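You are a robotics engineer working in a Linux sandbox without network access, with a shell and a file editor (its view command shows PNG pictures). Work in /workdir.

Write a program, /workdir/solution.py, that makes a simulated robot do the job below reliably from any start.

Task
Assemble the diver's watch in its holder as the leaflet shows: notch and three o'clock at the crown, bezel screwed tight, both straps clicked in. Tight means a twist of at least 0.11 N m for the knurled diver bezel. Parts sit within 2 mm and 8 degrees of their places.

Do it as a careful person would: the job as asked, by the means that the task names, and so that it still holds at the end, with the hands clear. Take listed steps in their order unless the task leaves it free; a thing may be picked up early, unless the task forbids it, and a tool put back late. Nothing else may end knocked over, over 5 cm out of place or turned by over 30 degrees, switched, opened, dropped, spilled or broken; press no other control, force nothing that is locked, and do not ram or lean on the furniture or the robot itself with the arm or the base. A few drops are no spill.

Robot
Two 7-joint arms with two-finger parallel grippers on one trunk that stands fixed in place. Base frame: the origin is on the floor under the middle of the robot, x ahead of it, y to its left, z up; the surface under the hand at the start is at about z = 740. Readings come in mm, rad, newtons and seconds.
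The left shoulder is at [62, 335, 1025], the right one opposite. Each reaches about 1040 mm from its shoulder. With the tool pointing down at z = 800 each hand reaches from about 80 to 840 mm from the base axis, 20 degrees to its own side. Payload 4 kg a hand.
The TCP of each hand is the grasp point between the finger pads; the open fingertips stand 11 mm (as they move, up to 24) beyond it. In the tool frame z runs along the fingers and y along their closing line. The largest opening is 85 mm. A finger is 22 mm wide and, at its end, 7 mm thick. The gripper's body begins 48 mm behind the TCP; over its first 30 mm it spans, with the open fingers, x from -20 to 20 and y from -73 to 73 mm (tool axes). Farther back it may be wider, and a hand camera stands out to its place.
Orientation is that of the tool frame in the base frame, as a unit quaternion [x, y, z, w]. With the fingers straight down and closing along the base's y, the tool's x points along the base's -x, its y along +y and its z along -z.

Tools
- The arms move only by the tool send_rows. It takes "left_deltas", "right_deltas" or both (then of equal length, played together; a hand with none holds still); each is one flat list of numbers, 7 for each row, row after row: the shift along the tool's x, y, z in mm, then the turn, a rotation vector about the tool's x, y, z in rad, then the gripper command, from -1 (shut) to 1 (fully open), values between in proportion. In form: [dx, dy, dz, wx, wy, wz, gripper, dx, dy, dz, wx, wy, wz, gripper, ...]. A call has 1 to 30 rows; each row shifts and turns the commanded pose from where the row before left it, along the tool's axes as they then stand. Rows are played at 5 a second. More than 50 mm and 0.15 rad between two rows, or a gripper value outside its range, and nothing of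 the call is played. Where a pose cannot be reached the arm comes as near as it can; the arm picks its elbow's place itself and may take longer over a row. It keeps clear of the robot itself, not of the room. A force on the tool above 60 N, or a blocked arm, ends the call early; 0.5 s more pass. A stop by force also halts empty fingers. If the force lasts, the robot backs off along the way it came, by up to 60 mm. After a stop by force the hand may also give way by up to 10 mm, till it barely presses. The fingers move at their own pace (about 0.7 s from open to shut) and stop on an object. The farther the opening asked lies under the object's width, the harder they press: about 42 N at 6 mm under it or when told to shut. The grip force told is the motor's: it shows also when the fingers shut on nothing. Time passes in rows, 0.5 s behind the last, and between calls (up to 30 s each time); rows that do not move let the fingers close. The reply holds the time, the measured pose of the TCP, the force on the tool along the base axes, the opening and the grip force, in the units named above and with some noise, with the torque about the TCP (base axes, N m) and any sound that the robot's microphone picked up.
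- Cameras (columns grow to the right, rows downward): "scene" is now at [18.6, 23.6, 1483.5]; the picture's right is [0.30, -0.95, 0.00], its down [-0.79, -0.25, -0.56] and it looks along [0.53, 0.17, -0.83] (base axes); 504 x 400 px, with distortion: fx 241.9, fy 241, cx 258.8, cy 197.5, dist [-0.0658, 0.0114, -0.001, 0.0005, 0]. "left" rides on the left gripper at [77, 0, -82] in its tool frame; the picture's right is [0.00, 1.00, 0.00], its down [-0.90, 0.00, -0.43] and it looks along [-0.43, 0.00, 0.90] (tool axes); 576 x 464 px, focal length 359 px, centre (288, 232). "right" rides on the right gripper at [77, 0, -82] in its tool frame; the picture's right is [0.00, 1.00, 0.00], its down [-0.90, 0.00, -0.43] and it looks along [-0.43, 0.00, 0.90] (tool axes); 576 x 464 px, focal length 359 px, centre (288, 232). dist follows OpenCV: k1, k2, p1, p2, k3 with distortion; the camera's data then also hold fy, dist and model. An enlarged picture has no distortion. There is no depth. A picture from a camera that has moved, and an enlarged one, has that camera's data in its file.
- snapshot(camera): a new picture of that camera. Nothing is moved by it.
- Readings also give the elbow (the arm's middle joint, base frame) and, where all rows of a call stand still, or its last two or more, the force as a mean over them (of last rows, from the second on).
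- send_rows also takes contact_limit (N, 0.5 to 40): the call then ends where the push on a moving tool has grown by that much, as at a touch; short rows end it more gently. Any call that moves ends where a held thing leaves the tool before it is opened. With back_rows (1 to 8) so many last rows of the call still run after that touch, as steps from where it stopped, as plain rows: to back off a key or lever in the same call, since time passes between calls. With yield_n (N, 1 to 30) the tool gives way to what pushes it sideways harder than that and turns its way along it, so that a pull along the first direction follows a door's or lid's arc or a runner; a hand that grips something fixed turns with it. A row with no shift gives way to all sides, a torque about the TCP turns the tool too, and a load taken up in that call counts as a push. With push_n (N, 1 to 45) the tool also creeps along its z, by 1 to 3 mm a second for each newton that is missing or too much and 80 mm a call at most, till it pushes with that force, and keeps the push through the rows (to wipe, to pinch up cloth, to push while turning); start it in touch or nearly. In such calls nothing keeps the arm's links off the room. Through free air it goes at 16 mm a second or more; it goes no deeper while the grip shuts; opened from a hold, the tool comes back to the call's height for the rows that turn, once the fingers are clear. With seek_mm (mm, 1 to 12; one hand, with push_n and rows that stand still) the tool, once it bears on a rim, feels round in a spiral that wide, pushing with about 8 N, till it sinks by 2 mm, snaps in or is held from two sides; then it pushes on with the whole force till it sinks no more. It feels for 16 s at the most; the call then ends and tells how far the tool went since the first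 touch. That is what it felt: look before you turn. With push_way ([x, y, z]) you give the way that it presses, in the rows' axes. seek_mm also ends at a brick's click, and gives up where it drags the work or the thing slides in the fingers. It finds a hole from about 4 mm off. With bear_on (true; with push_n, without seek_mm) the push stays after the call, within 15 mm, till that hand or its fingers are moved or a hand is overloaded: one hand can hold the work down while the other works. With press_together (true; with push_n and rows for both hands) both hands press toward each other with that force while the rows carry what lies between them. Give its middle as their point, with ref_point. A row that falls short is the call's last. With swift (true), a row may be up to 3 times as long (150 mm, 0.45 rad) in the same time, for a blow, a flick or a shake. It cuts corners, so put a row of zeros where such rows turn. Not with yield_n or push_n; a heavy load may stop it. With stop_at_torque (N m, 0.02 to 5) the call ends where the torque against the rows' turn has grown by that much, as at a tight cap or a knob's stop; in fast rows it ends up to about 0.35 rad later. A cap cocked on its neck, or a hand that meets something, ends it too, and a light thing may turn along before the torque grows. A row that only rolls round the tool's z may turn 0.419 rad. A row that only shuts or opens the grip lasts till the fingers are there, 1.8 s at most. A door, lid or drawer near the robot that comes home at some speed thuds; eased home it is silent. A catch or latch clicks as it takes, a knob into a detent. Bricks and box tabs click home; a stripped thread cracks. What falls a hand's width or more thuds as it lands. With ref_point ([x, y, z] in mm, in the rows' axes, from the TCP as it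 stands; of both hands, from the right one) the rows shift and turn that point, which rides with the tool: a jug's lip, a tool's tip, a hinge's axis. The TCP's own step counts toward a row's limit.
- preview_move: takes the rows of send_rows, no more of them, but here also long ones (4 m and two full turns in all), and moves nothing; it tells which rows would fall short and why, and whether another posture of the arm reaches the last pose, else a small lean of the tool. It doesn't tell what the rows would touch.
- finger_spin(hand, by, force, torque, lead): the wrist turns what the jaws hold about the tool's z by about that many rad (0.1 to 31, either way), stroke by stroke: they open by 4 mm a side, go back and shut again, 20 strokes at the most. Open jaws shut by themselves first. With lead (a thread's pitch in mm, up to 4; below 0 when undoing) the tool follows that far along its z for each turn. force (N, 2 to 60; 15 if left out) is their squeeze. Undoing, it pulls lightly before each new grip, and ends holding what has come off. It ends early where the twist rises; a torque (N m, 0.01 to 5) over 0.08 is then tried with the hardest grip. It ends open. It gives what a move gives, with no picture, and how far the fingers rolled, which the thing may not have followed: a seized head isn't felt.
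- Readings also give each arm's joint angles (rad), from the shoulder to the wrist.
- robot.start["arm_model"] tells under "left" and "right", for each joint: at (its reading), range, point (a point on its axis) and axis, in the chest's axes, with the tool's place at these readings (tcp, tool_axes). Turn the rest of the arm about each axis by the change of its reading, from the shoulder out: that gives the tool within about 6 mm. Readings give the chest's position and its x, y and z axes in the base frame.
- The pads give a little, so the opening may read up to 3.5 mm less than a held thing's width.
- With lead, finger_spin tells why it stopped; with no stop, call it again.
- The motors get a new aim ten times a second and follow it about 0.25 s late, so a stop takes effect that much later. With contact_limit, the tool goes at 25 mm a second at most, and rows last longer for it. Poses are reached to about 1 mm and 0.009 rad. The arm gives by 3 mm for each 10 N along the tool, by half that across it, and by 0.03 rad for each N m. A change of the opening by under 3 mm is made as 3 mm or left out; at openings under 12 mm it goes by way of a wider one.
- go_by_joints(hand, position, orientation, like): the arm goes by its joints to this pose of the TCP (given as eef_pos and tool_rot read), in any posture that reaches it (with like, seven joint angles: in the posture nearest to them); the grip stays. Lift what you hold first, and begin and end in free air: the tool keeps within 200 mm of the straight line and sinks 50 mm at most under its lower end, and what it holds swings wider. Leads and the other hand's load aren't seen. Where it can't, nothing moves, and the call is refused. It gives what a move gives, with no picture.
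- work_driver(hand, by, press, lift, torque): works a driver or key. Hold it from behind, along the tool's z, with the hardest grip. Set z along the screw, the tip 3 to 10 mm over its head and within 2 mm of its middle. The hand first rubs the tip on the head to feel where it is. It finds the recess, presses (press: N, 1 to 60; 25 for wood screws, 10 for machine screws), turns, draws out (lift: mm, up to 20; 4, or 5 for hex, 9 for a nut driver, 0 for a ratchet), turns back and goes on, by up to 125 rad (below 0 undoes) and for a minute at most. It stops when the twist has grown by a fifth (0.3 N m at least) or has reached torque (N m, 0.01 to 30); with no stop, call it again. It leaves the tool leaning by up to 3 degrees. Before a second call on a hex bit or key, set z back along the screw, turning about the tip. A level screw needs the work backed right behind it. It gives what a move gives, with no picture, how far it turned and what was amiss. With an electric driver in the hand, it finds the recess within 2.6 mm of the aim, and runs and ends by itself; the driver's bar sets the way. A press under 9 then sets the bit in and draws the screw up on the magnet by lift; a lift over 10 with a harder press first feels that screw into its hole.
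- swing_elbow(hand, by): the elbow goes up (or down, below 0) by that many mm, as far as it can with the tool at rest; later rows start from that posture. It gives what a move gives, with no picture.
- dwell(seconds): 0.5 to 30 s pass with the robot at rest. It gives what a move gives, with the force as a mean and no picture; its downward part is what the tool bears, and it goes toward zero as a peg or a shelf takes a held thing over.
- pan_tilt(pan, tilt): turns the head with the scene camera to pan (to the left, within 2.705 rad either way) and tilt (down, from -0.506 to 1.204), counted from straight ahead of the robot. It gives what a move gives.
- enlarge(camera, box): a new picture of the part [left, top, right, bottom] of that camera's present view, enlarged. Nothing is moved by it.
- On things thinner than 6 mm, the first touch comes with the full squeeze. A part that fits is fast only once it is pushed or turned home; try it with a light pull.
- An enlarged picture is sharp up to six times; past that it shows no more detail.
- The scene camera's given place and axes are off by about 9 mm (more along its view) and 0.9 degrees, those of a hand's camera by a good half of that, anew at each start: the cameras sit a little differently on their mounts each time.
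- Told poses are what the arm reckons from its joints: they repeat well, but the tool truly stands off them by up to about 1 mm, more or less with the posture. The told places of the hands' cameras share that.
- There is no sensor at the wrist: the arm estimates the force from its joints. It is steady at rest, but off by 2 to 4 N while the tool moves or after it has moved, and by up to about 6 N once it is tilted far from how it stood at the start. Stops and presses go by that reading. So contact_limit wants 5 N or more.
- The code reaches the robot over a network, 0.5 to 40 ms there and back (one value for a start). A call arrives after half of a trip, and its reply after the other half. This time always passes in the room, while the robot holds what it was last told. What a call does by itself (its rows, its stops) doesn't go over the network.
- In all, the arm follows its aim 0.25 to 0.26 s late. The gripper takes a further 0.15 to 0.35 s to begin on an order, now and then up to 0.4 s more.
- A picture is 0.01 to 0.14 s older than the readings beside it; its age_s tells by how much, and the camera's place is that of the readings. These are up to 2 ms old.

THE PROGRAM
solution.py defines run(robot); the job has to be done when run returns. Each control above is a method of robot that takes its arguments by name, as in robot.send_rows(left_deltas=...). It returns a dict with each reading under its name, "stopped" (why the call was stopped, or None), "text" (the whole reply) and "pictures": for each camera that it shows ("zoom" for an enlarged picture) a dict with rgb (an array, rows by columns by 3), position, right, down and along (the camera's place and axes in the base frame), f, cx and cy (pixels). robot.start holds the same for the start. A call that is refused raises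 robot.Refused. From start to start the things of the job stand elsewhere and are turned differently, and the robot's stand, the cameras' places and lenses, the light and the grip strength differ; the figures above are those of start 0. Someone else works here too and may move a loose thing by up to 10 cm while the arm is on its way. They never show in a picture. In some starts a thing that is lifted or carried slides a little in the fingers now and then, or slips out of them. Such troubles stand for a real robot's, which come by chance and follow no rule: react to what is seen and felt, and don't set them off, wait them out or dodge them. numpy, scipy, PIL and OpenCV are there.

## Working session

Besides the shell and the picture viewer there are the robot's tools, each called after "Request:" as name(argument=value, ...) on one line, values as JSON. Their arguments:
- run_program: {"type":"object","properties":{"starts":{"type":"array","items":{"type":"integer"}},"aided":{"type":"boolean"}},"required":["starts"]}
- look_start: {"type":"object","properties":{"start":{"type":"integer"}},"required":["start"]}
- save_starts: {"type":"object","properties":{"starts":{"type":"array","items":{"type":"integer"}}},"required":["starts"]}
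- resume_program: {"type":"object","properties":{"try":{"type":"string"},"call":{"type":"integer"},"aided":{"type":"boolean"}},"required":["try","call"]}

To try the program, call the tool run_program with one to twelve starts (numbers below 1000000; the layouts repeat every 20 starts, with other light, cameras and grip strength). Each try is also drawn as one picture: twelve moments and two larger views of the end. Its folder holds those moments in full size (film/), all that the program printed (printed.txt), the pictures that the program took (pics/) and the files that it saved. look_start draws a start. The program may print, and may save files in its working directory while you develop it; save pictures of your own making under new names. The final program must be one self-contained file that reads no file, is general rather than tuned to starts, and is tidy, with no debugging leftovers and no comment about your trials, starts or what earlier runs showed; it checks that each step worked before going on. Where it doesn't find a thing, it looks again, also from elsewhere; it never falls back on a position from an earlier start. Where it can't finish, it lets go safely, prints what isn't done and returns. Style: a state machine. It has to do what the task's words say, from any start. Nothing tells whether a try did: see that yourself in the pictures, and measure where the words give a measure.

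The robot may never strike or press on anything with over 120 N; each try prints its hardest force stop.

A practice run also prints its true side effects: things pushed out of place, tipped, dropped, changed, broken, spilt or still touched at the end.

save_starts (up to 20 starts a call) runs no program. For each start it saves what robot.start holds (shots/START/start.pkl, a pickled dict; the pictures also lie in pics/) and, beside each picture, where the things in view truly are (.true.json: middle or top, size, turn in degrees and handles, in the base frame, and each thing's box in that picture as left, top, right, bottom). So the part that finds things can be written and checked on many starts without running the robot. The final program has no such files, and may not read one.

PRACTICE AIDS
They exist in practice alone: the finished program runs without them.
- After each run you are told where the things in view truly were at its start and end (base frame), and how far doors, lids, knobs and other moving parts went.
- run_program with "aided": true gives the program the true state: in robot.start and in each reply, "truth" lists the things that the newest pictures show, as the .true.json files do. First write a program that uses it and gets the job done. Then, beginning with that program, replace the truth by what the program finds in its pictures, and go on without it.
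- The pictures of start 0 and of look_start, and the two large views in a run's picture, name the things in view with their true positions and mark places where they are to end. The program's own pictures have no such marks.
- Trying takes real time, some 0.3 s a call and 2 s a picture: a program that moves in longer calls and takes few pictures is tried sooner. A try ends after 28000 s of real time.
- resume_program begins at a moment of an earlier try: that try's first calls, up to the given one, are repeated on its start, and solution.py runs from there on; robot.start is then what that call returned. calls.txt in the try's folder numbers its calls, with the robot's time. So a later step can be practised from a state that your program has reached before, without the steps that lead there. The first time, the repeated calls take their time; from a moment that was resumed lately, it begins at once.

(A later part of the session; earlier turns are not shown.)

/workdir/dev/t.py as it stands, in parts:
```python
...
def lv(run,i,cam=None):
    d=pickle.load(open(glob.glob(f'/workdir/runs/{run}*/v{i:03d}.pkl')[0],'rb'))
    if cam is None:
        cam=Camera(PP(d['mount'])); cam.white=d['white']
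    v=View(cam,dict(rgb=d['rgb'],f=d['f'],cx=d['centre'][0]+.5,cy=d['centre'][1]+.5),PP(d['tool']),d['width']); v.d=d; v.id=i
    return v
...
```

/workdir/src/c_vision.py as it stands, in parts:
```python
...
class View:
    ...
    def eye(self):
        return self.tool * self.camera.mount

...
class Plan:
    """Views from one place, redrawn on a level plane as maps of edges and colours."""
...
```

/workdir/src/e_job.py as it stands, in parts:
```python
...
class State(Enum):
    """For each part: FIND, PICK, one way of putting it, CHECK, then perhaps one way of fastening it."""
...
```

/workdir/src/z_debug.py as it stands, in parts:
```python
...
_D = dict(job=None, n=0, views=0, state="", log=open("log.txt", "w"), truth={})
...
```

```bash
cd /workdir; cat src/e_job.py
```

```text
# ---------------------------------------------------------------- the job

class State(Enum):
    """For each part: FIND, PICK, one way of putting it, CHECK, then perhaps one way of fastening it."""
    FIND_HOLDER = auto()
    CALIBRATE = auto()
    FIND = auto()
    PICK = auto()
    SET_DOWN = auto()
    SLIDE_IN = auto()
    LAY_ON = auto()
    CHECK = auto()
    CENTRE = auto()
    TIGHTEN = auto()
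    CLICK = auto()
    NEXT = auto()
    FINISH = auto()
    GIVE_UP = auto()
    END = auto()


@dataclass(eq=False)
class Step:
    thing: Thing
    seat: tuple                  # where it belongs, in the frame of the case
    hold: tuple                  # where the fingertips take it, in its own frame
    side: float                  # to which side of it the camera stands then
    width: float                 # the opening that holds it
    put: State
    fasten: State = State.NEXT
    drop: float = 0.0            # how far above its seat it is let go
    proud: float = 0.0           # how far above its seat it rests until it is fastened


STEPS = [
    Step(CASE, (0, 0, 0), (0, 0, 3), 90, 46.3, State.SET_DOWN, drop=0.3),
    Step(RING, (0, 0, 2), (0, 0, 3), 0, 37.7, State.SET_DOWN, drop=6.9),
    Step(MOVEMENT, (0, 0, 2.5), (0, 0, 3.2), 0, 38, State.SET_DOWN, drop=6.2),
    Step(CROWN, (19.4, 0, 0.3), (16.15, 0, 1.6), 0, 8.3, State.SLIDE_IN),
    Step(DIAL_RING, (0, 0, 7.8), (0, 0, -0.8), 0, 37.7, State.SET_DOWN, drop=4.8),
    Step(CRYSTAL, (0, 0, 9.9), (0, 0, 0.3), 0, 38.3, State.SET_DOWN, drop=1.7),
    Step(BEZEL, (0, 0, 7.2), (0, 0, 1.5), 0, 46.5, State.LAY_ON, State.TIGHTEN, proud=1.0),
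    Step(SHORT_STRAP, (0, 68.5, 2.1), (0, -25.5, -0.5), 90, 23.4, State.LAY_ON, State.CLICK, proud=1.2),
    Step(LONG_STRAP, (0, -81.25, 2.1), (0, 38.25, -0.5), 90, 23.4, State.LAY_ON, State.CLICK, proud=1.2)]
SURVEY_ORDER = [BEZEL, DIAL_RING, RING, CASE, LONG_STRAP, SHORT_STRAP, MOVEMENT, CROWN, CRYSTAL]

OUTLOOKS = [(450, 180, 1200), (400, 60, 1160), (400, 300, 1160), (560, 60, 1160), (560, 300, 1160)]
HOLDER_HEIGHT = 24.0
LEVELS = (-5, -15, -24, 2, 11)        # what a part may lie on, from the holder's top: stand, board, mat, rail, watch
CLEAR = 25.0                          # fingertips this far above the holder's top pass over everything
ASIDE = (-45, 40, 0)                  # between the two places from which a thing is looked at
RIM = 11.5                            # height of the case
SQUEEZE = 2.8
MAX_TROUBLES = 3


class Assembly:
    def __init__(self, robot):
        self.robot, self.arm = robot, Arm(robot)
        self.steps = list(STEPS)
        self.outlooks = itertools.cycle(OUTLOOKS)
        self.overview = None          # the latest wide views
        self.holder = None            # poses in the base frame
        self.case = None
        self.part = None
        self.places = {}              # where each part may be, the likeliest first
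        self.held = None              # the part's pose in the tool frame while it is held
        self.placed = False           # the part has been let go at its seat
        self.troubles = 0

    def run(self):
        state = State.FIND_HOLDER
        while state is not State.END:
            try:
                state = getattr(self, state.name.lower())()
            except (Trouble, self.robot.Refused) as trouble:
                state = self.recover(state, trouble)

    @property
    def step(self):
        return self.steps[0]

    @property
    def seat(self):
        return (self.case or self.holder) * Pose(self.step.seat)

    @property
    def watch(self):
        """The parts that are in place, with their poses."""
        return [(step.thing, self.case * Pose(step.seat)) for step in STEPS if step not in self.steps]

    # ------------------------------------------------------------ moving and looking

    def travel(self, tips, side):
        """Up, then across to above a point, clear of everything."""
        arm, z = self.arm, max(tips[2], self.holder.p[2] + CLEAR)
        arm.rise_to(self.holder.p[2] + CLEAR - 2)
        if self.held is None:
            arm.opening = 85.0
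        arm.move(arm.over([*tips[:2], z], side, 0 if self.held is None else arm.width))

    def views_of(self, point, side, size):
        views = []
        for aside in (ASIDE, (0, 0, 0)):
            self.travel(point + turn(z=side) @ aside, side)
            views.append(self.arm.look(point, size))
        return views

    def look_round(self, things, taken):
        """Take wide views from the next outlook and note where the things may be."""
        self.overview = self.arm.look_down_from(next(self.outlooks))
        self.read_overview(things, taken)

    def read_overview(self, things, taken):
        top = self.holder.p[2] if self.holder else TABLE_Z + HOLDER_HEIGHT
        self.places = survey(self.overview, things, [*self.overview[0].eye.p[:2], top], taken)

    def inspect(self, guess):
        """The part's pose if it lies near a guess, or None."""
        thing = self.step.thing
        side = (self.holder.yaw if thing.round else guess.yaw) + self.step.side
        views = self.views_of(guess([0, 0, thing.top]), side, 2 * thing.reach + 30)
        found = []
        for level in LEVELS:
            top = on_level(views[-1].eye.p, guess([0, 0, thing.top]), self.holder.p[2] + level + thing.top)
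            pose = Pose((top + guess.p) / 2, guess.R)
            pose.p[2] = self.holder.p[2] + level
            found.append(locate(views, thing, pose, 20, self.watch))
            if found[-1][1] > 1.3 * thing.sure:
                break
        pose, met = max(found, key=lambda result: result[1])
        return pose if met > thing.sure else None

    def measure_case(self, views):
        """Where the case stands in the play that the holder gives it. Tells whether it is there at all."""
        covered = BEZEL in dict(self.watch)
        thing = CLOSED_CASE if covered else CASE
        others = [(other, pose) for other, pose in self.watch if other not in (CASE, BEZEL)]
        pose, met = fit(views, thing, self.case or self.holder, (1, 1, 0.7, 1, 1, 2.5), others)
        off = self.holder.inverse() * pose
        if met < thing.sure or np.linalg.norm(off.p) > 2.5 or off.tilt > 3:
            return False
        self.case = Pose([*pose.p[:2], self.holder.p[2]], turn(z=pose.yaw))
        return True

    def measure_hold(self):
        """Look how the part sits in the fingers now."""
        arm, thing = self.arm, self.step.thing
        self.need_hold()
        expected = arm.tool * self.held
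        view = arm.look(expected([0, 0, thing.top / 2]), 2 * thing.reach + 22)
        fingertips = Pose(arm.tips, arm.tool.R)
        (pose, met), (slid, slid_met) = (fit([view], thing, expected, doubt, about=fingertips)
                                         for doubt in ((0.4, 0.2, 0.3, 0.3, 1.5, 1), (3, 0.3, 2, 0.5, 8, 5)))
        if slid_met > 1.2 * met:
            pose, met = slid, slid_met
        if met > 0.6 * thing.sure:
            self.held = arm.tool.inverse() * pose

    def need_hold(self):
        if not self.arm.holds:
            self.places[self.step.thing] = [(self.arm.tool * self.held).level(), *self.places[self.step.thing]]
            self.held = None
            raise Trouble("it slipped out of the fingers")

    def carry_to(self, target):
        """Bring the part above a pose, and return the tool's pose that puts it there."""
        arm = self.arm
        goal = target * self.held.inverse()
        self.travel(goal([0, 0, tip_length(arm.width)]), goal.yaw)
        self.measure_hold()
        return target * self.held.inverse()

    def let_go(self):
        self.need_hold()
        self.arm.open_to(self.step.width + 8)
        self.held, self.placed = None, True
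        return State.CHECK

    # ------------------------------------------------------------ getting ready

    def find_holder(self):
        self.arm.park_other_arm()
        self.holder, self.arm.camera.mount = None, self.arm.told_mount
        self.look_round([HOLDER], [])
        if not self.places[HOLDER]:
            raise Trouble("the holder is not in sight")
        self.holder = self.places[HOLDER][0]
        return State.CALIBRATE

    def calibrate(self):
        """Learn how the camera sits on the hand from views of the holder, and the height by touching it."""
        arm, first, sightings = self.arm, self.holder, []
        for side, aside in ((0, (0, 0, 45)), (0, (-60, 45, 45)), (90, (0, 0, 45)), (90, (-50, -45, 110)),
                            (-90, (0, 0, 110)), (-90, (-60, 45, 45)), (-90, (0, 0, 35))):
            self.travel(self.holder.p + turn(z=side) @ aside, side)
            view = arm.look(self.holder([0, 0, -10]), 125)
            guesses = [search(view, HOLDER, self.holder.shifted(UP * z), 25, 3)[0]
                       for z in ((-8, 0, 8) if len(sightings) < 3 else (0,))]
            seen, met = max((fit([view], HOLDER, guess, (2, 2, 5, 1, 1, 2)) for guess in guesses), key=lambda result: result[1])
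            if met > HOLDER.sure:
                sightings.append((view, view.eye, seen))
                self.holder, miss = calibrate(arm.camera, arm.told_mount, first, sightings)
        if len(sightings) < 6 or miss > 0.5:
            raise Trouble("the views of the holder do not agree")
        self.holder = self.holder.level()
        lower = self.touch(self.holder.p + UP * 15, self.holder.yaw, 30) - self.holder.p[2]
        self.holder = self.holder.shifted(UP * lower)
        arm.camera.mount = arm.camera.mount.shifted(-UP * lower)
        arm.camera.white = whiteness(sightings[-1][0], self.holder)
        self.read_overview(SURVEY_ORDER, [(HOLDER, self.holder)])
        return State.FIND

    def touch(self, above, side, depth):
        """The height of what the shut fingers meet under a point."""
        arm = self.arm
        self.travel(above, side)
        arm.open_to(0)
        arm.move(arm.over(above, side, 0), step=8)
        if arm.feel(-UP, depth, 5) < 5:
            raise Trouble("the fingers met nothing")
        return arm.tips[2]

    # ------------------------------------------------------------ one part

    def find(self):
        thing, self.placed = self.step.thing, False
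        for outlooks_left in range(len(OUTLOOKS), -1, -1):
            while self.places[thing]:
                self.part = self.inspect(self.places[thing].pop(0))
                if self.part:
                    self.places[thing].insert(0, self.part)
                    return State.PICK
            if outlooks_left:
                left = [step.thing for step in self.steps]
                self.look_round([thing for thing in SURVEY_ORDER if thing in left], [(HOLDER, self.holder), *self.watch])
        print(f"The {thing.name} is nowhere to be seen.")
        return State.GIVE_UP

    def pick(self):
        arm, step, part = self.arm, self.step, self.part
        if step.thing.round and not step.thing.key:
            part = self.part = part.changed([0, 0, 0, 0, 0, self.holder.yaw - part.yaw])
        side = part.yaw + step.side
        grip = arm.over(part(step.hold), side, step.width)
        self.travel(part(step.hold), side)
        arm.open_to(step.width + 9)
        arm.move(grip.shifted(UP * 5), step=5, contact_limit=12)
        arm.land(grip)
        arm.open_to(step.width - SQUEEZE)
        if not arm.holds or abs(arm.width - step.width) > 2.5:
            raise Trouble("the fingers did not get hold of it")
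        held = arm.tool.inverse() * part
        square = turn(x=-math.degrees(math.asin(held.R[1, 2]))) @ held.R
        self.held = Pose(held(step.hold) * [1, 0, 1] - square @ step.hold, square)
        arm.heard = ""
        return step.put

    def set_down(self):
        """Lower the part as far as the fingers can go with it, and let it drop the rest."""
        goal = self.carry_to(self.seat.shifted(UP * self.step.drop))
        self.arm.move(goal.shifted(UP * 8), step=6, rest=0)
        self.arm.land(goal)
        return self.let_go()

    def slide_in(self):
        """Line the crown's stem up with the hole, and push it in until the knob meets the case."""
        arm, outwards, run_up = self.arm, self.case.R[:, 0], 17.5
        goal = self.carry_to(self.seat.shifted(outwards * run_up))
        arm.move(goal.shifted(3 * outwards), step=5, contact_limit=12)
        arm.land(goal, back=outwards)
        arm.feel(-outwards, run_up + 4, 3.5)
        if self.seat.local((arm.tool * self.held).p)[0] > 1.5:
            arm.move(goal.shifted(3 * outwards), step=4)
            raise Trouble("the stem does not go into its hole")
        arm.relax()
        return self.let_go()

    def lay_on(self):
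        """Lower the part until it bears on the case."""
        arm, step = self.arm, self.step
        goal = self.carry_to(self.seat.shifted(UP * (step.proud + 5)))
        arm.move(goal.shifted(UP * 5), step=6, rest=0)
        arm.land(goal)
        arm.feel(-UP, 9, 3)
        if self.seat.local(arm.tool(self.held(step.hold)))[2] - step.hold[2] > step.proud + 1.2:
            raise Trouble("it catches on the case")
        arm.relax()
        return self.let_go()

    def check(self):
        """Look whether the part has come to rest at its seat."""
        step = self.step
        point = (self.seat.p + self.holder.p) / 2 + UP * 6
        views = self.views_of(point, self.holder.yaw, 70 + np.linalg.norm(step.seat[:2]))
        if not self.measure_case(views):
            if step.thing is not CASE:
                raise Trouble("the case is not seated in the holder")
            off = Pose(UP * 99)
        elif step.thing is CASE:
            return State.NEXT
        else:
            rest = self.seat.shifted(UP * step.proud)
            pose, met = fit(views, step.thing, rest, (1, 1, 1.5, 2, 2, 3 if step.thing.key or not step.thing.round else 0.01), self.watch)
            off = rest.inverse() * pose
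            if met > 0.6 * step.thing.sure and np.linalg.norm(off.p) < 1.5 and off.tilt < 3 and abs(off.yaw) < 5:
                return step.fasten
        self.places[step.thing].insert(0, self.seat)
        self.placed = False
        raise Trouble("it is not at its seat")

    def tighten(self):
        """Screw the bezel down in strokes that keep clear of the crown, until it takes a firm twist."""
        arm, step, tips = self.arm, self.step, self.case([0, 0, 8.6])
        start, end = (arm.over(tips, self.holder.yaw + swing, step.width) for swing in (48, -48))
        self.travel(tips, bearing(start))
        snug = False
        for _ in range(24):
            arm.open_to(step.width + 8)
            arm.land(start, within=0.5)
            if not snug:
                arm.open_to(step.width - SQUEEZE - 0.7)
                snug = arm.move(end, turn_step=5.7, may_stop=True, stop_at_torque=0.2)
                continue
            arm.open_to(step.width - 10)
            idle = arm.twist
            for angle in range(3, 96, 3):
                arm.move(Pose(start.p, turn(z=-angle) @ start.R), rest=2)
                if arm.twist - idle > 0.3:
                    arm.move(Pose(start.p, turn(z=4.5 - angle) @ start.R))
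                    arm.open_to(step.width + 8)
                    return State.NEXT
            snug = False
        raise Trouble("the bezel does not get tight")

    def click(self):
        """Press the strap's end down between the lugs, leaning on the bezel so that the case cannot tip."""
        arm = self.arm
        outwards = self.case.R[:, 1] * np.sign(self.step.seat[1])
        side = self.case.yaw + 90
        self.travel(self.case.p + outwards * 35.2, side)
        arm.open_to(0)
        arm.land(arm.over(self.case.p + outwards * 35.2 + UP * 9.5, side, 0))
        arm.move(rest=2)
        idle, push = arm.force, np.zeros(3)
        for _ in range(18):
            if "snap" in arm.heard or push[2] > 46:
                break
            inwards = np.clip((max(5, 0.45 * (push[2] + 4)) - push @ outwards) / 1.5, -2, 3)
            arm.shift(-UP * SMALL_STEP - outwards * inwards, rest=2)
            push = arm.force - idle
        arm.move(Pose(arm.tool.p + outwards, arm.aim.R), step=4)
        if "snap" not in arm.heard:
            self.places[self.step.thing].insert(0, self.seat)
            self.placed = False
            raise Trouble("it does not click in")
        return State.NEXT

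    def next(self):
        done = self.steps.pop(0)
        self.placed, self.troubles = False, 0
        if done.fasten is not State.NEXT:
            self.measure_case(self.views_of(self.case.p + UP * 6, self.holder.yaw, 80))
        return State.FIND if self.steps else State.FINISH

    # ------------------------------------------------------------ ending

    def finish(self):
        self.arm.rise_to(self.holder.p[2] + 150)
        return State.END

    def recover(self, state, trouble):
        """Get the hand free, and choose where to take up the work again."""
        print(f"{state.name}, {self.step.thing.name if self.steps else 'watch'}: {trouble}")
        self.troubles += 1
        if state is State.GIVE_UP:
            return State.END
        if self.troubles > MAX_TROUBLES:
            return State.GIVE_UP
        if state in (State.FIND_HOLDER, State.CALIBRATE):
            return State.FIND_HOLDER
        if self.held is not None:
            return self.step.put
        self.arm.open_to(max(self.arm.opening, self.step.width + 8))
        return State.CHECK if self.placed else State.FIND

    def give_up(self):
        print("Not done:", ", ".join(step.thing.name for step in self.steps))
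        self.arm.rise_to(TABLE_Z + 170)
        return State.END


def run(robot):
    Assembly(robot).run()
```

```bash
cd /workdir; cat src/z_debug.py; cat dev/t.py; cat dev/mont.py
```

```text
# ======== development only ========
import pickle as _pk, time as _time, traceback as _tb
np.set_printoptions(suppress=True, precision=2, linewidth=200)
_D = dict(job=None, n=0, views=0, state="", log=open("log.txt", "w"), truth={})
def _log(*a):
    print(*a, file=_D["log"], flush=True)
def _ps(p): return "%s yaw %.1f tilt %.1f" % (p.p, p.yaw, p.tilt)
def _rel(p):
    j = _D["job"]
    return _ps(j.holder.inverse() * p) if j and j.holder else _ps(p)
_call = Arm.call
def _dcall(self, control, **k):
    r = _call(self, control, **k); _D["n"] += 1
    extra = [x for x in r["text"].splitlines() if x.startswith(("heard", "stopped"))]
    if extra: _log("      !", _D["n"], control, [x[:110] for x in extra])
    if control == "send_rows" and _D["state"] in ("CLICK", "TIGHTEN", "SLIDE_IN", "LAY_ON", "CENTRE") and _D["job"].holder:
        h = _D["job"].holder
        _log("      .", _D["n"], "tips", h.local(self.tips), "b %.1f" % wrap(self.tool.yaw - h.yaw), "F", self.force @ h.R, "Mz", self.twist, "w", self.width, self.reading["left_grip_force"])
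    if "left_elbow" in r and r["left_elbow"][1] > _D.get("elbow", 300) + 10:
        _D["elbow"] = r["left_elbow"][1]; _log("      elbow", r["left_elbow"], self.tool.p, r["left_joint angles"])
    for t in r.get("truth", []):
        if any(w in t["name"] for w in ("diver", "casing", "dial movement", "orange dial", "parts board")):
            v = (t["centre"], t["yaw"], t["tilt"], t["foot_top_z"])
            if _D["truth"].get(t["name"]) != v:
                _D["truth"][t["name"]] = v; _log("      T", t["name"], *v)
    return r
Arm.call = _dcall
_picture = Arm.picture
def _dpicture(self, *a):
    v = _picture(self, *a); _D["views"] += 1; v.id = _D["views"]
    j = _D["job"]; P = lambda p: None if p is None else (p.p, p.R)
    _pk.dump(dict(rgb=v.rgb, f=v.f, centre=v.centre, tool=P(v.tool), width=v.width, mount=P(v.camera.mount), white=v.camera.white,
                  state=_D["state"], step=len(STEPS) - len(j.steps), holder=P(j.holder), case=P(j.case), held=P(j.held), part=P(j.part), truth=dict(_D["truth"])),
             open("v%03d.pkl" % v.id, "wb"))
    return v
Arm.picture = _dpicture
_fit = fit
def fit(views, thing, pose, doubt, others=(), about=None):
    p, met = _fit(views, thing, pose, doubt, others, about)
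    d = (about or pose).inverse() * p * pose.inverse() * (about or pose)
    _log("    fit", thing.name, [v.id for v in views], _rel(p), "met %.2f" % met, "moved", d.p, Rotation.from_matrix(d.R).as_rotvec(degrees=True))
    _pk.dump((thing.name, [v.id for v in views], (p.p, p.R), met, (pose.p, pose.R), doubt, [(t.name, (q.p, q.R)) for t, q in others], about and (about.p, about.R), _D["state"]), open("fits.pkl", "ab"))
    return p, met
_search = search
def search(view, thing, guess, span, swing):
    p, s = _search(view, thing, guess, span, swing)
    _log("    search", thing.name, view.id, _rel(p), "score %.2f" % s)
    return p, s
_calibrate = calibrate
def calibrate(camera, told, holder, sightings):
    h, miss = _calibrate(camera, told, holder, sightings)
    d = told.inverse() * camera.mount
    _log("    cal", d.p, Rotation.from_matrix(d.R).as_rotvec(degrees=True), _ps(h), "miss %.2f" % miss)
    return h, miss
_pose_at = Plan.pose_at
def _dpose_at(self, thing, scores, yaws):
    p = _pose_at(self, thing, scores, yaws); p.score = float(scores.max()); return p
Plan.pose_at = _dpose_at
_survey = survey
def survey(views, things, middle, taken):
    r = _survey(views, things, middle, taken)
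    for t, ps_ in r.items(): _log("    survey", t.name, [(*np.round(p.p[:2]).tolist(), round(p.yaw), round(p.score, 2)) for p in ps_])
    return r
_land = Arm.land
def _dland(self, goal, *a, **k):
    n = _D["n"]
    try: _land(self, goal, *a, **k)
    finally:
        t = [0, 0, tip_length(self.width)]
        _log("    land", _D["n"] - n, self.tool(t) - goal(t), "F", self.force)
Arm.land = _dland
def _wrap(name):
    f = getattr(Assembly, name.lower())
    def g(self):
        _D["job"], _D["state"] = self, name
        _log("%s %s  call %d t %.0f cpu %.0f w %.1f/%.1f" % (name, self.step.thing.name if self.steps else "", _D["n"], self.arm.reading["time_s"], _time.process_time(), self.arm.width, self.arm.reading["left_grip_force"]),
             ("holder " + _ps(self.holder)) if name == "FIND" and len(self.steps) == 9 else "")
        try: return f(self)
        except Exception as e:
            _log("  TROUBLE", repr(e)); raise
    setattr(Assembly, name.lower(), g)
for _s in State:
    if hasattr(Assembly, _s.name.lower()): _wrap(_s.name)
import sys,pickle,glob,time
for f in sorted(glob.glob('/workdir/src/[a-c]_*.py')): exec(compile(open(f).read(),f,'exec'))
np.set_printoptions(suppress=True,precision=2,linewidth=200)
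M0=np.array([[0,-0.903,-0.431],[1,0,0],[0,-0.431,0.903]]); M0=Rotation.from_matrix(M0).as_matrix()
def camera0(cal=True):
    c=np.array([-6.552,2.876,6.963,0.017,-0.433,-0.203])
    m=Pose([76.9,0,-81.5],M0)
    return Camera(m.changed(c) if cal else m)
def mkview(cam,pic,rd):
    C=Rotation.from_matrix(np.c_[pic['right'],pic['down'],pic['along']]).as_matrix()
    return View(cam,pic,Pose(rd.get('left_eef_pos',pic['position']-C@M0.T@[76.9,0,-81.5]),C@M0.T),rd.get('left_width',85))
def load(cam,f):
    pic,rd=pickle.load(open(f if f.startswith('/') else '/workdir/runs/'+f.replace('/','_start0/')+'.pkl','rb'))
    return mkview(cam,pic,rd)
def draw(v,items,s=1.5,text=''):
    im=cv2.resize(v.rgb[...,::-1].copy(),None,fx=s,fy=s,interpolation=cv2.INTER_CUBIC)
    for it in items:
        th,pose=it[:2]
        P,T=v.edges(th,pose,0.7,it[2] if len(it)>2 else ())
        for u in (v.project(P)+.5)*s-.5: cv2.circle(im,tuple(np.rint(u*8).astype(int)),7,(0,0,255),-1,cv2.LINE_AA,3)
    cv2.putText(im,text,(5,16),0,0.55,(0,255,255),1,cv2.LINE_AA)
    return im
def sheet(ims,cols,out='/tmp/m.png'):
    ims=list(ims); ims+=[ims[0]*0]*(-len(ims)%cols)
    cv2.imwrite(out,np.vstack([np.hstack(ims[i:i+cols]) for i in range(0,len(ims),cols)]))
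def ps(p): return '%s yaw %.2f tilt %.2f'%(p.p,p.yaw,p.tilt)
NAMES={'steel diver case':CASE,'notched casing ring':RING,'blue dial movement':MOVEMENT,'stemmed diver crown':CROWN,'orange dial ring':DIAL_RING,'thick diver crystal':CRYSTAL,'knurled diver bezel':BEZEL,'short diver strap':SHORT_STRAP,'long diver strap':LONG_STRAP}
def rect(v,pose,x0,x1,y0,y1,z,px=0.05,step=1,text=''):
    X,Y=np.meshgrid(np.arange(x0,x1,px)+px/2,np.arange(y1,y0,-px)-px/2)
    uv=v.project(pose(np.dstack([X,Y,X*0+z]))).astype(np.float32)
    im=cv2.remap(v.rgb[...,::-1].copy(),uv,None,cv2.INTER_CUBIC)
    for x in np.arange(np.ceil(x0/step)*step,x1,step):
        u=int((x-x0)/px); cv2.line(im,(u,0),(u,10 if x%5 else 22),(0,0,255),1)
        if x%5==0: cv2.putText(im,'%g'%x,(u+2,32),0,0.45,(0,0,255),1,cv2.LINE_AA)
    for y in np.arange(np.ceil(y0/step)*step,y1,step):
        u=int((y1-y)/px); cv2.line(im,(0,u),(10 if y%5 else 22,u),(0,0,255),1)
        if y%5==0: cv2.putText(im,'%g'%y,(24,u+4),0,0.45,(0,0,255),1,cv2.LINE_AA)
    cv2.putText(im,text,(60,im.shape[0]-8),0,0.5,(0,255,255),1,cv2.LINE_AA)
    return im
PP=lambda x: None if x is None else Pose(*x)
def lv(run,i,cam=None):
    d=pickle.load(open(glob.glob(f'/workdir/runs/{run}*/v{i:03d}.pkl')[0],'rb'))
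    if cam is None:
        cam=Camera(PP(d['mount'])); cam.white=d['white']
    v=View(cam,dict(rgb=d['rgb'],f=d['f'],cx=d['centre'][0]+.5,cy=d['centre'][1]+.5),PP(d['tool']),d['width']); v.d=d; v.id=i
    return v
def fits(run):
    out=[]
    with open(glob.glob(f'/workdir/runs/{run}*/fits.pkl')[0],'rb') as f:
        while True:
            try: out.append(pickle.load(f))
            except EOFError: return out
BY={t.name:t for t in (HOLDER,*NAMES.values())}
def escore(groups,thing,sig=0.15):
    tot=n=0
    for g in groups:
        vs,pose=g[:2]
        for v in vs:
            P,T=v.edges(thing,pose,0.7,g[2] if len(g)>2 else ())
            if len(P)==0: continue
            s,o,_=edge_profiles(v,pose,P,T); tot+=(s*np.exp(-0.5*(o/sig)**2)).max(1).sum(); n+=len(P)
    return tot/n
def tune(make,par,groups,rounds=2,doubt=(.5,.5,.5,.3,.3,1),steps=(-.6,-.3,-.12,.12,.3,.6),fixed=()):
    for r in range(rounds):
        th=make(**par)
        for g in groups: g[1]=fit(g[0],th,g[1],doubt,g[2] if len(g)>2 else ())[0]
        best=escore(groups,th)
        for k in par:
            if k in fixed: continue
            x0=par[k]
            for d in steps:
                q=dict(par); q[k]=round(x0+d/(r+1)**.5,2); s=escore(groups,make(**q))
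                if s>best: best,par=s,q
        print(r,'%.3f'%best,par,[ps(g[1]) for g in groups[:2]],flush=True)
    return par
import cv2,numpy as np,sys
def mont(files,cols,out,scale=1.0,flip=False,label=True):
    ims=[]
    for f in files:
        a=cv2.imread(f) if isinstance(f,str) else f
        if a is None: a=np.zeros((464,576,3),np.uint8)
        if flip: a=a[::-1,::-1].copy()
        if scale!=1: a=cv2.resize(a,None,fx=scale,fy=scale,interpolation=cv2.INTER_AREA if scale<1 else cv2.INTER_CUBIC)
        if label and isinstance(f,str): cv2.putText(a,f.split('/')[-1][:-4],(4,14),0,0.5,(0,255,255),1,cv2.LINE_AA)
        ims.append(a)
    H=max(a.shape[0] for a in ims);W=max(a.shape[1] for a in ims)
    rows=(len(ims)+cols-1)//cols
    g=np.zeros((rows*H,cols*W,3),np.uint8)
    for i,a in enumerate(ims): g[i//cols*H:i//cols*H+a.shape[0],i%cols*W:i%cols*W+a.shape[1]]=a
    cv2.imwrite(out,g)
if __name__=='__main__':
    mont(sys.argv[5:],int(sys.argv[2]),sys.argv[1],float(sys.argv[3]),sys.argv[4]=='f')
```

View /workdir/start0/pics/000_left.png

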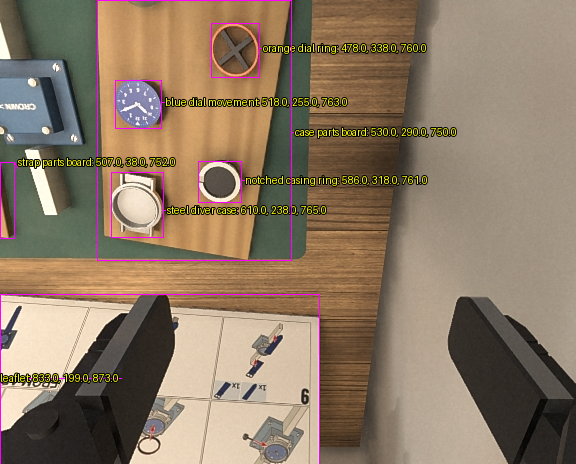

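```bash
cd /workdir; ls runs; ls shots | head -30; ls runs/028*/ | head -80; grep -v "^      \.\|search" runs/028*/log.txt | cut -c1-220 | head -120
```

```text
002_start1
003_start0
004_start0
005_start0
006_start0
007_start0
008_start0
009_start0
010_start0
011_start0
012_start0
013_start0
014_start0
015_start0
016_start0
017_start0
018_start0
019_start0
020_start0
021_start0
022_start0
023_start0
024_start0
025_start1
026_start1
026_start13
026_start6
027_start0
028_start0
029_start0
0
1
10
11
12
13
14
15
16
17
18
19
2
3
4
5
6
7
8
9
calls.txt
film
film.png
fits.pkl
log.txt
pics
printed.txt
solution.py
v001.pkl
v002.pkl
v003.pkl
v004.pkl
v005.pkl
v006.pkl
v007.pkl
v008.pkl
v009.pkl
v010.pkl
v011.pkl
v012.pkl
v013.pkl
v014.pkl
v015.pkl
v016.pkl
v017.pkl
v018.pkl
v019.pkl
v020.pkl
v021.pkl
v022.pkl
v023.pkl
v024.pkl
v025.pkl
v026.pkl
v027.pkl
v028.pkl
v029.pkl
v030.pkl
v031.pkl
v032.pkl
FIND_HOLDER case  call 0 t 0 cpu 0 w 85.3/0.0 
      T steel diver case [610.0, 238.0, 765.0] -101.0 0 [759.0, 770.0]
      T notched casing ring [586.0, 318.0, 761.0] -101.0 0 [759.0, 764.0]
      T blue dial movement [518.0, 255.0, 763.0] -101.0 0 [759.0, 766.0]
      T stemmed diver crown [607.0, 64.0, 763.0] -99.0 0 [759.0, 767.0]
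      T orange dial ring [478.0, 338.0, 760.0] -101.0 0 [759.0, 761.0]
      T knurled diver bezel [595.0, -12.0, 763.0] -99.0 0 [759.0, 766.0]
      T short diver strap [470.0, 81.0, 762.0] -99.0 0 [759.0, 764.0]
      T long diver strap [456.0, 10.0, 761.0] -99.0 0 [759.0, 763.0]
      T case parts board [530.0, 290.0, 750.0] -101.0 0 [740.0, 761.0]
      elbow [39.8, 366.2, 1444.2] [ 417.1  180.6 1094. ] [0.941, -0.101, 0.314, 1.895, 0.346, 1.0, -0.761]
      T thick diver crystal [430.0, 272.0, 761.0] -101.0 0 [759.0, 762.0]
    survey holder [(523.0, 144.0, -92, 0.1), (722.0, -34.0, 180, 0.07), (729.0, 118.0, -4, 0.07)]
CALIBRATE case  call 8 t 7 cpu 2 w 85.3/0.0 
      T strap parts board [507.0, 38.0, 752.0] -99.0 0 [740.0, 765.0]
    fit holder [7] [-4.01 -2.13 -1.16] yaw 2.1 tilt 1.6 met 0.21 moved [1.09 1.42 6.84] [-1.6   0.18 -0.94]
    fit holder [7] [-3.44  1.21  7.73] yaw 2.0 tilt 0.5 met 0.55 moved [0.94 3.02 7.73] [-0.19 -0.42 -1.03]
    fit holder [7] [-3.44  1.21  7.74] yaw 2.0 tilt 0.5 met 0.55 moved [ 0.04  0.47 -0.26] [-0.19 -0.42 -1.03]
    cal [ 0.15 -2.33  7.23] [ 0.18 -0.35 -0.14] [523.43 147.7  762.  ] yaw -90.1 tilt 0.0 miss 0.01
    fit holder [8] [ 0.24  0.29 -0.61] yaw 0.1 tilt 0.2 met 0.55 moved [-2.33  1.15  7.39] [0.12 0.14 0.07]
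    fit holder [8] [ 0.24  0.3  -0.59] yaw 0.1 tilt 0.2 met 0.55 moved [ 0.24  0.3  -0.59] [0.12 0.14 0.08]
    fit holder [8] [ 0.23  0.3  -0.57] yaw 0.1 tilt 0.2 met 0.55 moved [ 1.94 -2.27 -8.57] [0.13 0.14 0.08]
    cal [ 0.57 -4.48  6.42] [ 0.23 -0.22  0.01] [526.07 146.84 762.  ] yaw -90.1 tilt 0.0 miss 0.10
    fit holder [9] [-13.94   1.8   -0.68] yaw -0.0 tilt 0.3 met 0.60 moved [-3.65  0.11  7.32] [ 0.32  0.02 -0.03]
    fit holder [9] [-13.94   1.8   -0.67] yaw -0.0 tilt 0.3 met 0.60 moved [-0.22  0.12 -0.67] [ 0.32  0.02 -0.03]
    fit holder [9] [-13.94   1.8   -0.66] yaw -0.0 tilt 0.3 met 0.60 moved [ 3.2   0.99 -8.66] [ 0.33  0.02 -0.03]
    cal [-7.13  0.99  8.9 ] [ 0.19 -0.34 -0.  ] [519.88 154.88 762.  ] yaw -90.2 tilt 0.0 miss 0.10
    fit holder [10] [-0.02  0.67 -0.5 ] yaw 0.0 tilt 0.6 met 0.60 moved [-0.02 -0.19 -0.5 ] [0.5  0.23 0.01]
    cal [-5.89  0.91  8.72] [ 0.17 -0.77 -0.24] [519.94 154.94 762.  ] yaw -90.1 tilt 0.0 miss 0.12
    fit holder [11] [-0.26  0.39 -0.36] yaw 0.0 tilt 0.5 met 0.56 moved [-0.26  0.39 -0.36] [0.42 0.22 0.01]
    cal [-6.52  1.18  8.71] [ 0.27 -0.53 -0.31] [520.06 154.94 762.  ] yaw -90.0 tilt 0.0 miss 0.12
    fit holder [12] [ 0.18 -0.16 -0.83] yaw -0.1 tilt 0.3 met 0.60 moved [ 0.18 -0.16 -0.83] [ 0.21 -0.27 -0.06]
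    cal [-6.53  1.51  8.68] [ 0.35 -0.52 -0.29] [520.05 154.89 762.  ] yaw -90.0 tilt 0.0 miss 0.13
    fit holder [13] [-0.41 -0.01 -1.15] yaw -0.0 tilt 0.3 met 0.54 moved [-0.41 -0.01 -1.15] [ 0.14  0.25 -0.05]
    cal [-6.54  1.6   8.58] [ 0.36 -0.51 -0.31] [520.04 154.87 762.  ] yaw -90.0 tilt 0.0 miss 0.13
    survey bezel [(596.0, -12.0, 0, 0.79)]
    survey dial ring [(479.0, 338.0, 0, 0.59)]
    survey casing ring [(587.0, 318.0, 0, 0.76)]
    survey case [(611.0, 239.0, 80, 0.54)]
    survey long strap [(458.0, 12.0, -100, 0.52), (485.0, 79.0, 80, 0.27)]
    survey short strap [(471.0, 83.0, -100, 0.49)]
    survey movement [(519.0, 256.0, 0, 0.42)]
    survey crown [(604.0, 336.0, -135, 0.25), (605.0, 302.0, 135, 0.24), (611.0, 312.0, 165, 0.22)]
    survey crystal [(431.0, 272.0, 0, 0.64), (653.0, -65.0, 0, 0.25), (404.0, 115.0, 0, 0.24)]
FIND case  call 33 t 47 cpu 23 w 0.0/33.0 holder [520.04 154.87 763.81] yaw -90.0 tilt 0.0
    fit case [14, 15] [-82.48  89.26  -4.5 ] yaw 169.5 tilt 1.8 met 0.40 moved [-0.05 -0.37 -0.57] [ 1.65  0.7  -0.51]
PICK case  call 39 t 69 cpu 26 w 84.8/0.1 
    land 6 [-0.06 -0.21  0.03] F [0.9 0.  0.8]
      T steel diver case [609.0, 238.0, 765.0] -101.0 0 [759.0, 770.0]
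SET_DOWN case  call 49 t 85 cpu 26 w 46.3/20.3 
      T steel diver case [609.0, 237.0, 789.0] -101.0 0 [784.0, 795.0]
      T steel diver case [519.0, 155.0, 792.0] 90.0 0 [786.0, 798.0]
    fit case [16] [ 0.23 -0.67 22.1 ] yaw 0.0 tilt 1.3 met 0.45 moved [-0.06  0.32  0.5 ] [ 0.1  -0.37  0.  ]
    fit case [16] [ 0.24 -0.83 21.89] yaw 0.0 tilt 1.1 met 0.45 moved [-0.22  0.33  0.71] [ 0.1  -0.53  0.03]
      T steel diver case [520.0, 156.0, 778.0] 90.0 1 [772.0, 785.0]
      T steel diver case [520.0, 155.0, 770.0] 90.0 1 [764.0, 777.0]
    land 1 [-0.07 -0.17  0.01] F [ 0.9 -0.9  1.1]
      T steel diver case [520.0, 155.0, 770.0] 90.0 0 [764.0, 775.0]
CHECK case  call 55 t 96 cpu 27 w 54.1/0.2 
    fit case [17, 18] [-0.05  0.15 -0.34] yaw -0.5 tilt 0.9 met 0.47 moved [-0.05  0.15 -0.34] [ 0.63 -0.61 -0.46]
NEXT case  call 60 t 101 cpu 27 w 85.3/0.1 
FIND casing ring  call 60 t 101 cpu 27 w 85.3/0.1 
    fit casing ring [19, 20] [-163.22   66.21   -6.07] yaw 90.0 tilt 0.1 met 0.67 moved [ 0.24 -0.18  0.25] [ 0.03  0.09 -0.  ]
    fit casing ring [19, 20] [-163.22   66.2    -6.1 ] yaw -10.9 tilt 0.1 met 0.67 moved [-0.01 -0.01 -0.02] [-0.    0.08  0.08]
PICK casing ring  call 64 t 105 cpu 28 w 85.3/0.1 
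    land 6 [ 0.21 -0.01  0.12] F [ 0.9 -0.5  0.4]
      T notched casing ring [586.0, 318.0, 762.0] -101.0 0 [759.0, 764.0]
SET_DOWN casing ring  call 74 t 118 cpu 28 w 37.7/20.2 
      T notched casing ring [586.0, 318.0, 788.0] -101.0 0 [785.0, 790.0]
      T notched casing ring [520.0, 155.0, 789.0] -90.0 0 [787.0, 792.0]
    fit casing ring [21] [-0.3  -0.22 21.95] yaw -0.5 tilt 0.3 met 0.67 moved [ 0.03  0.14 -0.34] [ 0.11 -0.14 -0.09]
    fit casing ring [21] [-0.07 -0.2  22.28] yaw -0.4 tilt 0.1 met 0.69 moved [ 0.24  0.13 -0.67] [ 0.21  0.24 -0.13]
      T notched casing ring [520.0, 155.0, 784.0] -91.0 0 [782.0, 787.0]
      T steel diver case [520.0, 155.0, 770.0] 90.0 0 [764.0, 776.0]
      T notched casing ring [520.0, 155.0, 777.0] -91.0 0 [774.0, 779.0]
      T steel diver case [520.0, 155.0, 770.0] 90.0 0 [764.0, 775.0]
      T notched casing ring [520.0, 154.0, 777.0] -91.0 1 [774.0, 779.0]
      T notched casing ring [520.0, 154.0, 777.0] -91.0 0 [774.0, 779.0]
    land 3 [-0.17 -0.17  0.25] F [0.6 0.6 2.9]
      T notched casing ring [520.0, 155.0, 768.0] -91.0 0 [766.0, 771.0]
CHECK casing ring  call 82 t 128 cpu 28 w 46.0/0.1 
    fit case [22, 23] [ 0.36  0.62 -0.14] yaw 0.1 tilt 1.6 met 0.37 moved [ 0.41  0.47 -0.14] [ 0.45 -1.56  0.6 ]
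    fit casing ring [22, 23] [0.22 0.58 1.97] yaw -0.9 tilt 0.6 met 0.63 moved [-0.13 -0.04 -0.03] [-0.31 -0.51 -1.01]
NEXT casing ring  call 87 t 131 cpu 29 w 84.8/0.0 
FIND movement  call 87 t 131 cpu 29 w 84.8/0.0 
    fit movement [24, 25] [-100.27   -1.9    -4.88] yaw 90.0 tilt 1.5 met 0.66 moved [-0.06  0.02 -0.54] [-0.81 -1.22  0.  ]
    fit movement [24, 25] [-100.25   -1.88   -4.83] yaw -10.8 tilt 1.3 met 0.66 moved [0.02 0.03 0.05] [-0.2  -0.03  0.25]
PICK movement  call 91 t 134 cpu 30 w 84.8/0.2 
    land 8 [ 0.17 -0.03 -0.32] F [ 1.1 -0.7  1.5]
SET_DOWN movement  call 103 t 150 cpu 30 w 38.0/19.8 
      T blue dial movement [518.0, 256.0, 788.0] -101.0 0 [784.0, 791.0]
      T blue dial movement [520.0, 155.0, 789.0] -90.0 0 [785.0, 793.0]
    fit movement [26] [ 0.03  0.19 21.64] yaw -0.3 tilt 0.5 met 0.57 moved [-0.3   0.17  0.13] [-0.02 -0.01  0.11]
    fit movement [26] [-0.28  0.16 21.23] yaw -0.3 tilt 0.2 met 0.58 moved [-0.59  0.2   0.54] [-0.05 -0.38  0.12]
      T blue dial movement [521.0, 155.0, 784.0] -90.0 1 [780.0, 788.0]
      T blue dial movement [521.0, 154.0, 777.0] -90.0 1 [773.0, 780.0]
      T steel diver case [520.0, 155.0, 770.0] 90.0 0 [764.0, 776.0]
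      T blue dial movement [521.0, 154.0, 776.0] -90.0 1 [773.0, 780.0]
    land 2 [0.24 0.01 0.35] F [-0.1 -0.3  3.2]
      T steel diver case [520.0, 155.0, 770.0] 90.0 0 [764.0, 775.0]
      T notched casing ring [521.0, 155.0, 768.0] -90.0 0 [766.0, 771.0]
      T blue dial movement [521.0, 155.0, 770.0] -88.0 0 [766.0, 773.0]
CHECK movement  call 110 t 158 cpu 30 w 46.0/0.1 
    fit case [27, 28] [0.73 0.57 0.38] yaw 0.1 tilt 1.5 met 0.43 moved [ 0.37 -0.05  0.38] [ 1.1  -0.98  0.02]
    fit movement [27, 28] [0.87 0.7  6.45] yaw 1.3 tilt 1.9 met 0.45 moved [0.14 0.13 3.95] [-1.34  1.28  1.13]
  TROUBLE Trouble('it is not at its seat')
FIND movement  call 115 t 161 cpu 31 w 84.8/0.0 
    fit movement [29, 30] [-0.37 -0.45 -0.56] yaw 0.1 tilt 0.0 met 0.00 moved [0. 0. 0.] [ 0.  0. -0.]
    fit movement [29, 30] [-0.    0.13  1.59] yaw 1.7 tilt 0.7 met 0.66 moved [0.4  0.56 2.15] [ 0.51 -0.42 -1.49]
PICK movement  call 119 t 164 cpu 32 w 84.8/0.0 
      T blue dial movement [520.0, 155.0, 770.0] -88.0 0 [766.0, 773.0]
      T notched casing ring [520.0, 155.0, 768.0] -90.0 0 [766.0, 771.0]
    land 5 [ 0.28  0.1  -0.23] F [ 0.1 -0.8  0.5]
      T steel diver case [521.0, 155.0, 770.0] 91.0 2 [764.0, 777.0]
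      T notched casing ring [522.0, 155.0, 769.0] -89.0 2 [766.0, 772.0]
      T blue dial movement [522.0, 155.0, 770.0] -87.0 2 [766.0, 774.0]
  TROUBLE Trouble('the fingers did not get hold of it')
      T steel diver case [520.0, 155.0, 770.0] 91.0 0 [764.0, 775.0]
      T notched casing ring [521.0, 155.0, 768.0] -89.0 0 [766.0, 771.0]
      T blue dial movement [520.0, 155.0, 770.0] -87.0 0 [766.0, 773.0]
```

```bash
cd /workdir; ls runs/026_start1 runs/025_start1 runs/027_start0 | head -80; cat runs/026_start1/solution.py | tail -40
```

```text
runs/025_start1:
calls.txt
film
film.png
pics
printed.txt
solution.py

runs/026_start1:
calls.txt
film
film.png
pics
printed.txt
solution.py
survey.pkl

runs/027_start0:
calls.txt
film
film.png
fits.pkl
log.txt
pics
printed.txt
solution.py
v001.pkl
v002.pkl
v003.pkl
v004.pkl
v005.pkl
v006.pkl
v007.pkl
v008.pkl
v009.pkl
v010.pkl
v011.pkl
v012.pkl
v013.pkl
v014.pkl
v015.pkl
v016.pkl
v017.pkl
v018.pkl
v019.pkl
v020.pkl
v021.pkl
v022.pkl
v023.pkl
v024.pkl
v025.pkl
v026.pkl
v027.pkl
v028.pkl
v029.pkl
v030.pkl
v031.pkl
v032.pkl
v033.pkl
v034.pkl
v035.pkl
v036.pkl
v037.pkl
v038.pkl
v039.pkl
v040.pkl
v041.pkl
v042.pkl
v043.pkl
v044.pkl
v045.pkl
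v046.pkl
v047.pkl
v048.pkl
v049.pkl
v050.pkl
v051.pkl
v052.pkl
v053.pkl
v054.pkl
            if np.hypot(*e[:2])<tol and abs(e[2])<ztol: break
            s.k=getattr(s,'k',0)+1; s.p=s.p+e*max(1/s.k,0.25)
        print('   land',i+1,e)
    def show(s,tag=''):
        l=s.last;h=s.h;p,R=s.pose()
        print(tag,'t',l['time_s'],p,'err',p-s.p,Rot.from_matrix(R@s.R.T).as_rotvec()*1000,'F',l.get(h+'_mean force',l[h+'_wrist_force']),'M',l[h+'_moment'],'w',l[h+'_width'],l[h+'_grip_force'],[x for x in l['text'].split('\n') if not x.startswith(('left','right','time_s','chest','head pan'))])
    def save(s,name,pic):
        cv2.imwrite(name+'.png',pic['rgb'][...,::-1]); pickle.dump((pic,{k:v for k,v in s.last.items() if k!='pictures'}),open(name+'.pkl','wb'))
    def zoom(s,P,size,name):
        p,R=s.pose(); MT=np.array([[0,-0.903,-0.431],[1,0,0],[0,-0.431,0.903]]); C=R@MT
        c=p+R@CAMP+C@CAL[:3]; C=C@Rot.from_rotvec(CAL[3:]).as_matrix()
        d=(np.array(P)-c)@C; u=np.array([288,232])+358.8*d[:2]/d[2]; r=max(size/2*358.8/d[2],39); rx=r*576/464
        u=np.clip(u,[rx,r],[576-rx,464-r])
        o=s.call('enlarge',camera=s.h,box=[int(v) for v in (u[0]-rx,u[1]-r,u[0]+rx,u[1]+r)]); s.save(name,o['pictures']['zoom'])
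        for t in o.get('truth',[]):
            if np.hypot(*(np.array(t['centre'][:2])-np.array(P[:2])))<70 and 'board' not in t['name']: print('      ',t['name'],t['centre'],t['yaw'],t['tilt'],t['foot_top_z'])
        return o
H=np.array([521.33,154.83,764.3])
def pick(a,name,c,psi,w,tipz,psi0,open_by=8,squeeze=3):
    c=np.array([c[0],c[1],tipz+ext(w)])
    a.g=(w+open_by)/42.5-1
    a.turn(c+UP*40,psi0,psi)
    a.go(c+UP*6,step=15); a.land(c); a.show(name+' at'); a.zoom(c-UP*ext(w),60,name+'_0')
    a.width(w-squeeze,3); a.show(name+' grip'); a.zoom(c-UP*ext(w),60,name+'_1')
    a.go(c+UP*30,step=6); a.show(name+' lifted'); a.zoom(a.p-UP*ext(w),60,name+'_2')
def put(a,name,c,psi,w,tipz,psi0,open_by=6):
    c=np.array([c[0],c[1],tipz+ext(w)])
    a.turn(c+UP*20,psi0,psi); a.show(name+' over'); a.zoom(c-UP*(ext(w)-8),75,name+'_3')
    a.go(c+UP*6,step=5); a.land(c); a.show(name+' down'); a.zoom(c-UP*ext(w),60,name+'_4')
    a.width(w+open_by,3); a.show(name+' let go'); 
    a.go(c+UP*30,step=6); a.zoom(H+UP*8,60,name+'_5')
def run(robot):
    a=Arm(robot)
    R=ori(-180,-25.5); p=np.array([450,180,1200.])-R@CAMP
    a.turn(np.array([480,250,1060.]),0,-180); o=a.go(p,R)
    o=a.call('snapshot',camera='left'); pics=[o['pictures']['left']]
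    for j in range(3):
        for i in range(3):
            pics.append(a.call('enlarge',camera='left',box=[i*192,round(j*464/3),(i+1)*192,round((j+1)*464/3)])['pictures']['zoom'])
    pickle.dump((pics,{k:v for k,v in o.items() if k!='pictures'},robot.start['truth']),open('survey.pkl','wb'))
```

```bash
cd /workdir; cat > /tmp/s1.py <<'E'
exec(open('/workdir/dev/t.py').read())
cam=lv('028',14).camera
vs=[lv('028',i,cam) for i in range(1,7)]
t=time.time()
plan=Plan(vs,[*vs[0].eye.p[:2],763.8],370,0.45)
print(time.time()-t, plan.size)
cv2.imwrite('/tmp/m.png',cv2.resize(np.uint8(np.clip(plan.image,0,255))[::-1,:,::-1],None,fx=0.6,fy=0.6,interpolation=cv2.INTER_AREA))
E
python3 /tmp/s1.py
```

```text
0.695448637008667 1644
```

View /tmp/m.png

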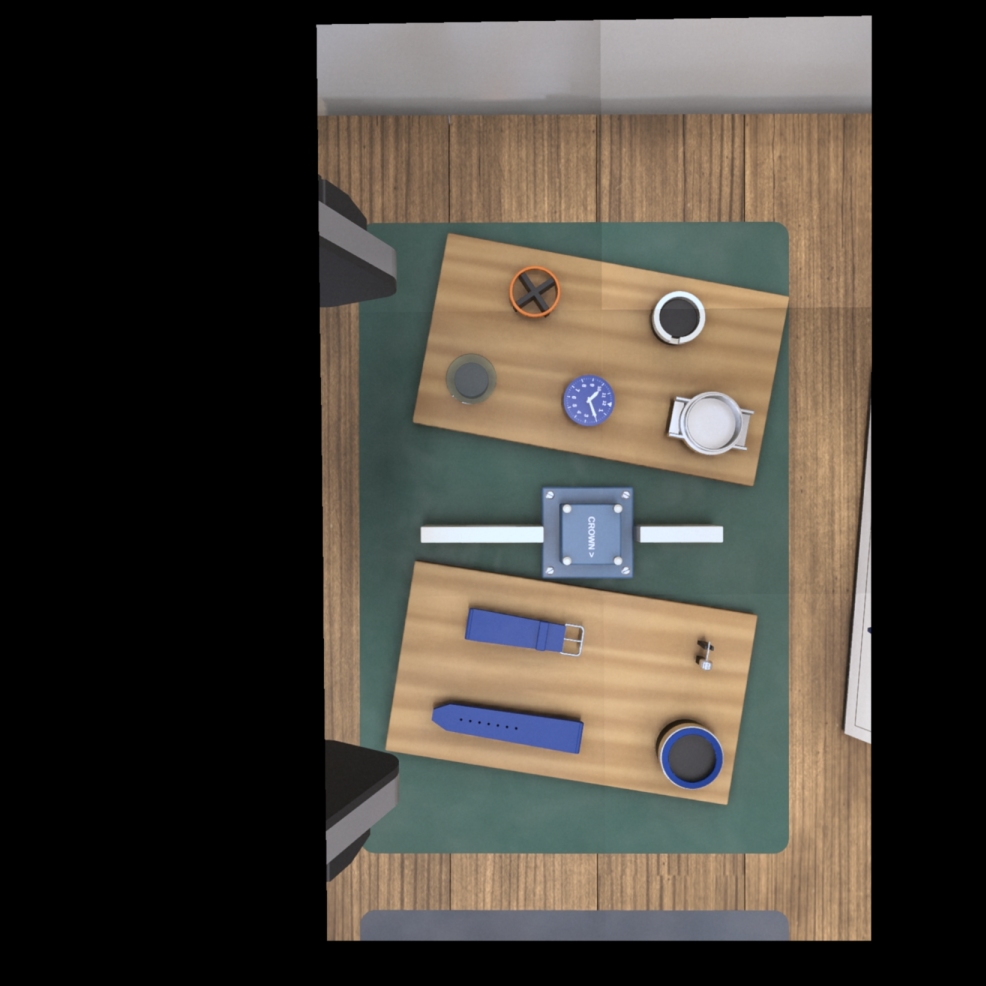

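```bash
cd /workdir; python3 - <<'E'
p='src/z_debug.py'; s=open(p).read()
s=s.replace('''        _D["job"], _D["state"] = self, name
''','''        _D["job"], _D["state"] = self, name
        if _D.get("stop") == (name, len(STEPS) - len(self.steps)): return State.END
''')
open(p,'w').write(s)
E
cat > dev/build.sh <<'E'
#!/bin/bash
cd /workdir
if [ "$1" = final ]; then cat src/[a-e]_*.py > solution.py; else cat src/[a-e]_*.py src/z_debug.py > solution.py; [ -n "$1" ] && echo "$1" >> solution.py; fi
python3 -m py_compile solution.py && wc -l solution.py
E
dev/build.sh '_D["stop"]=("CALIBRATE",0)'
```

```text
1272 solution.py
```

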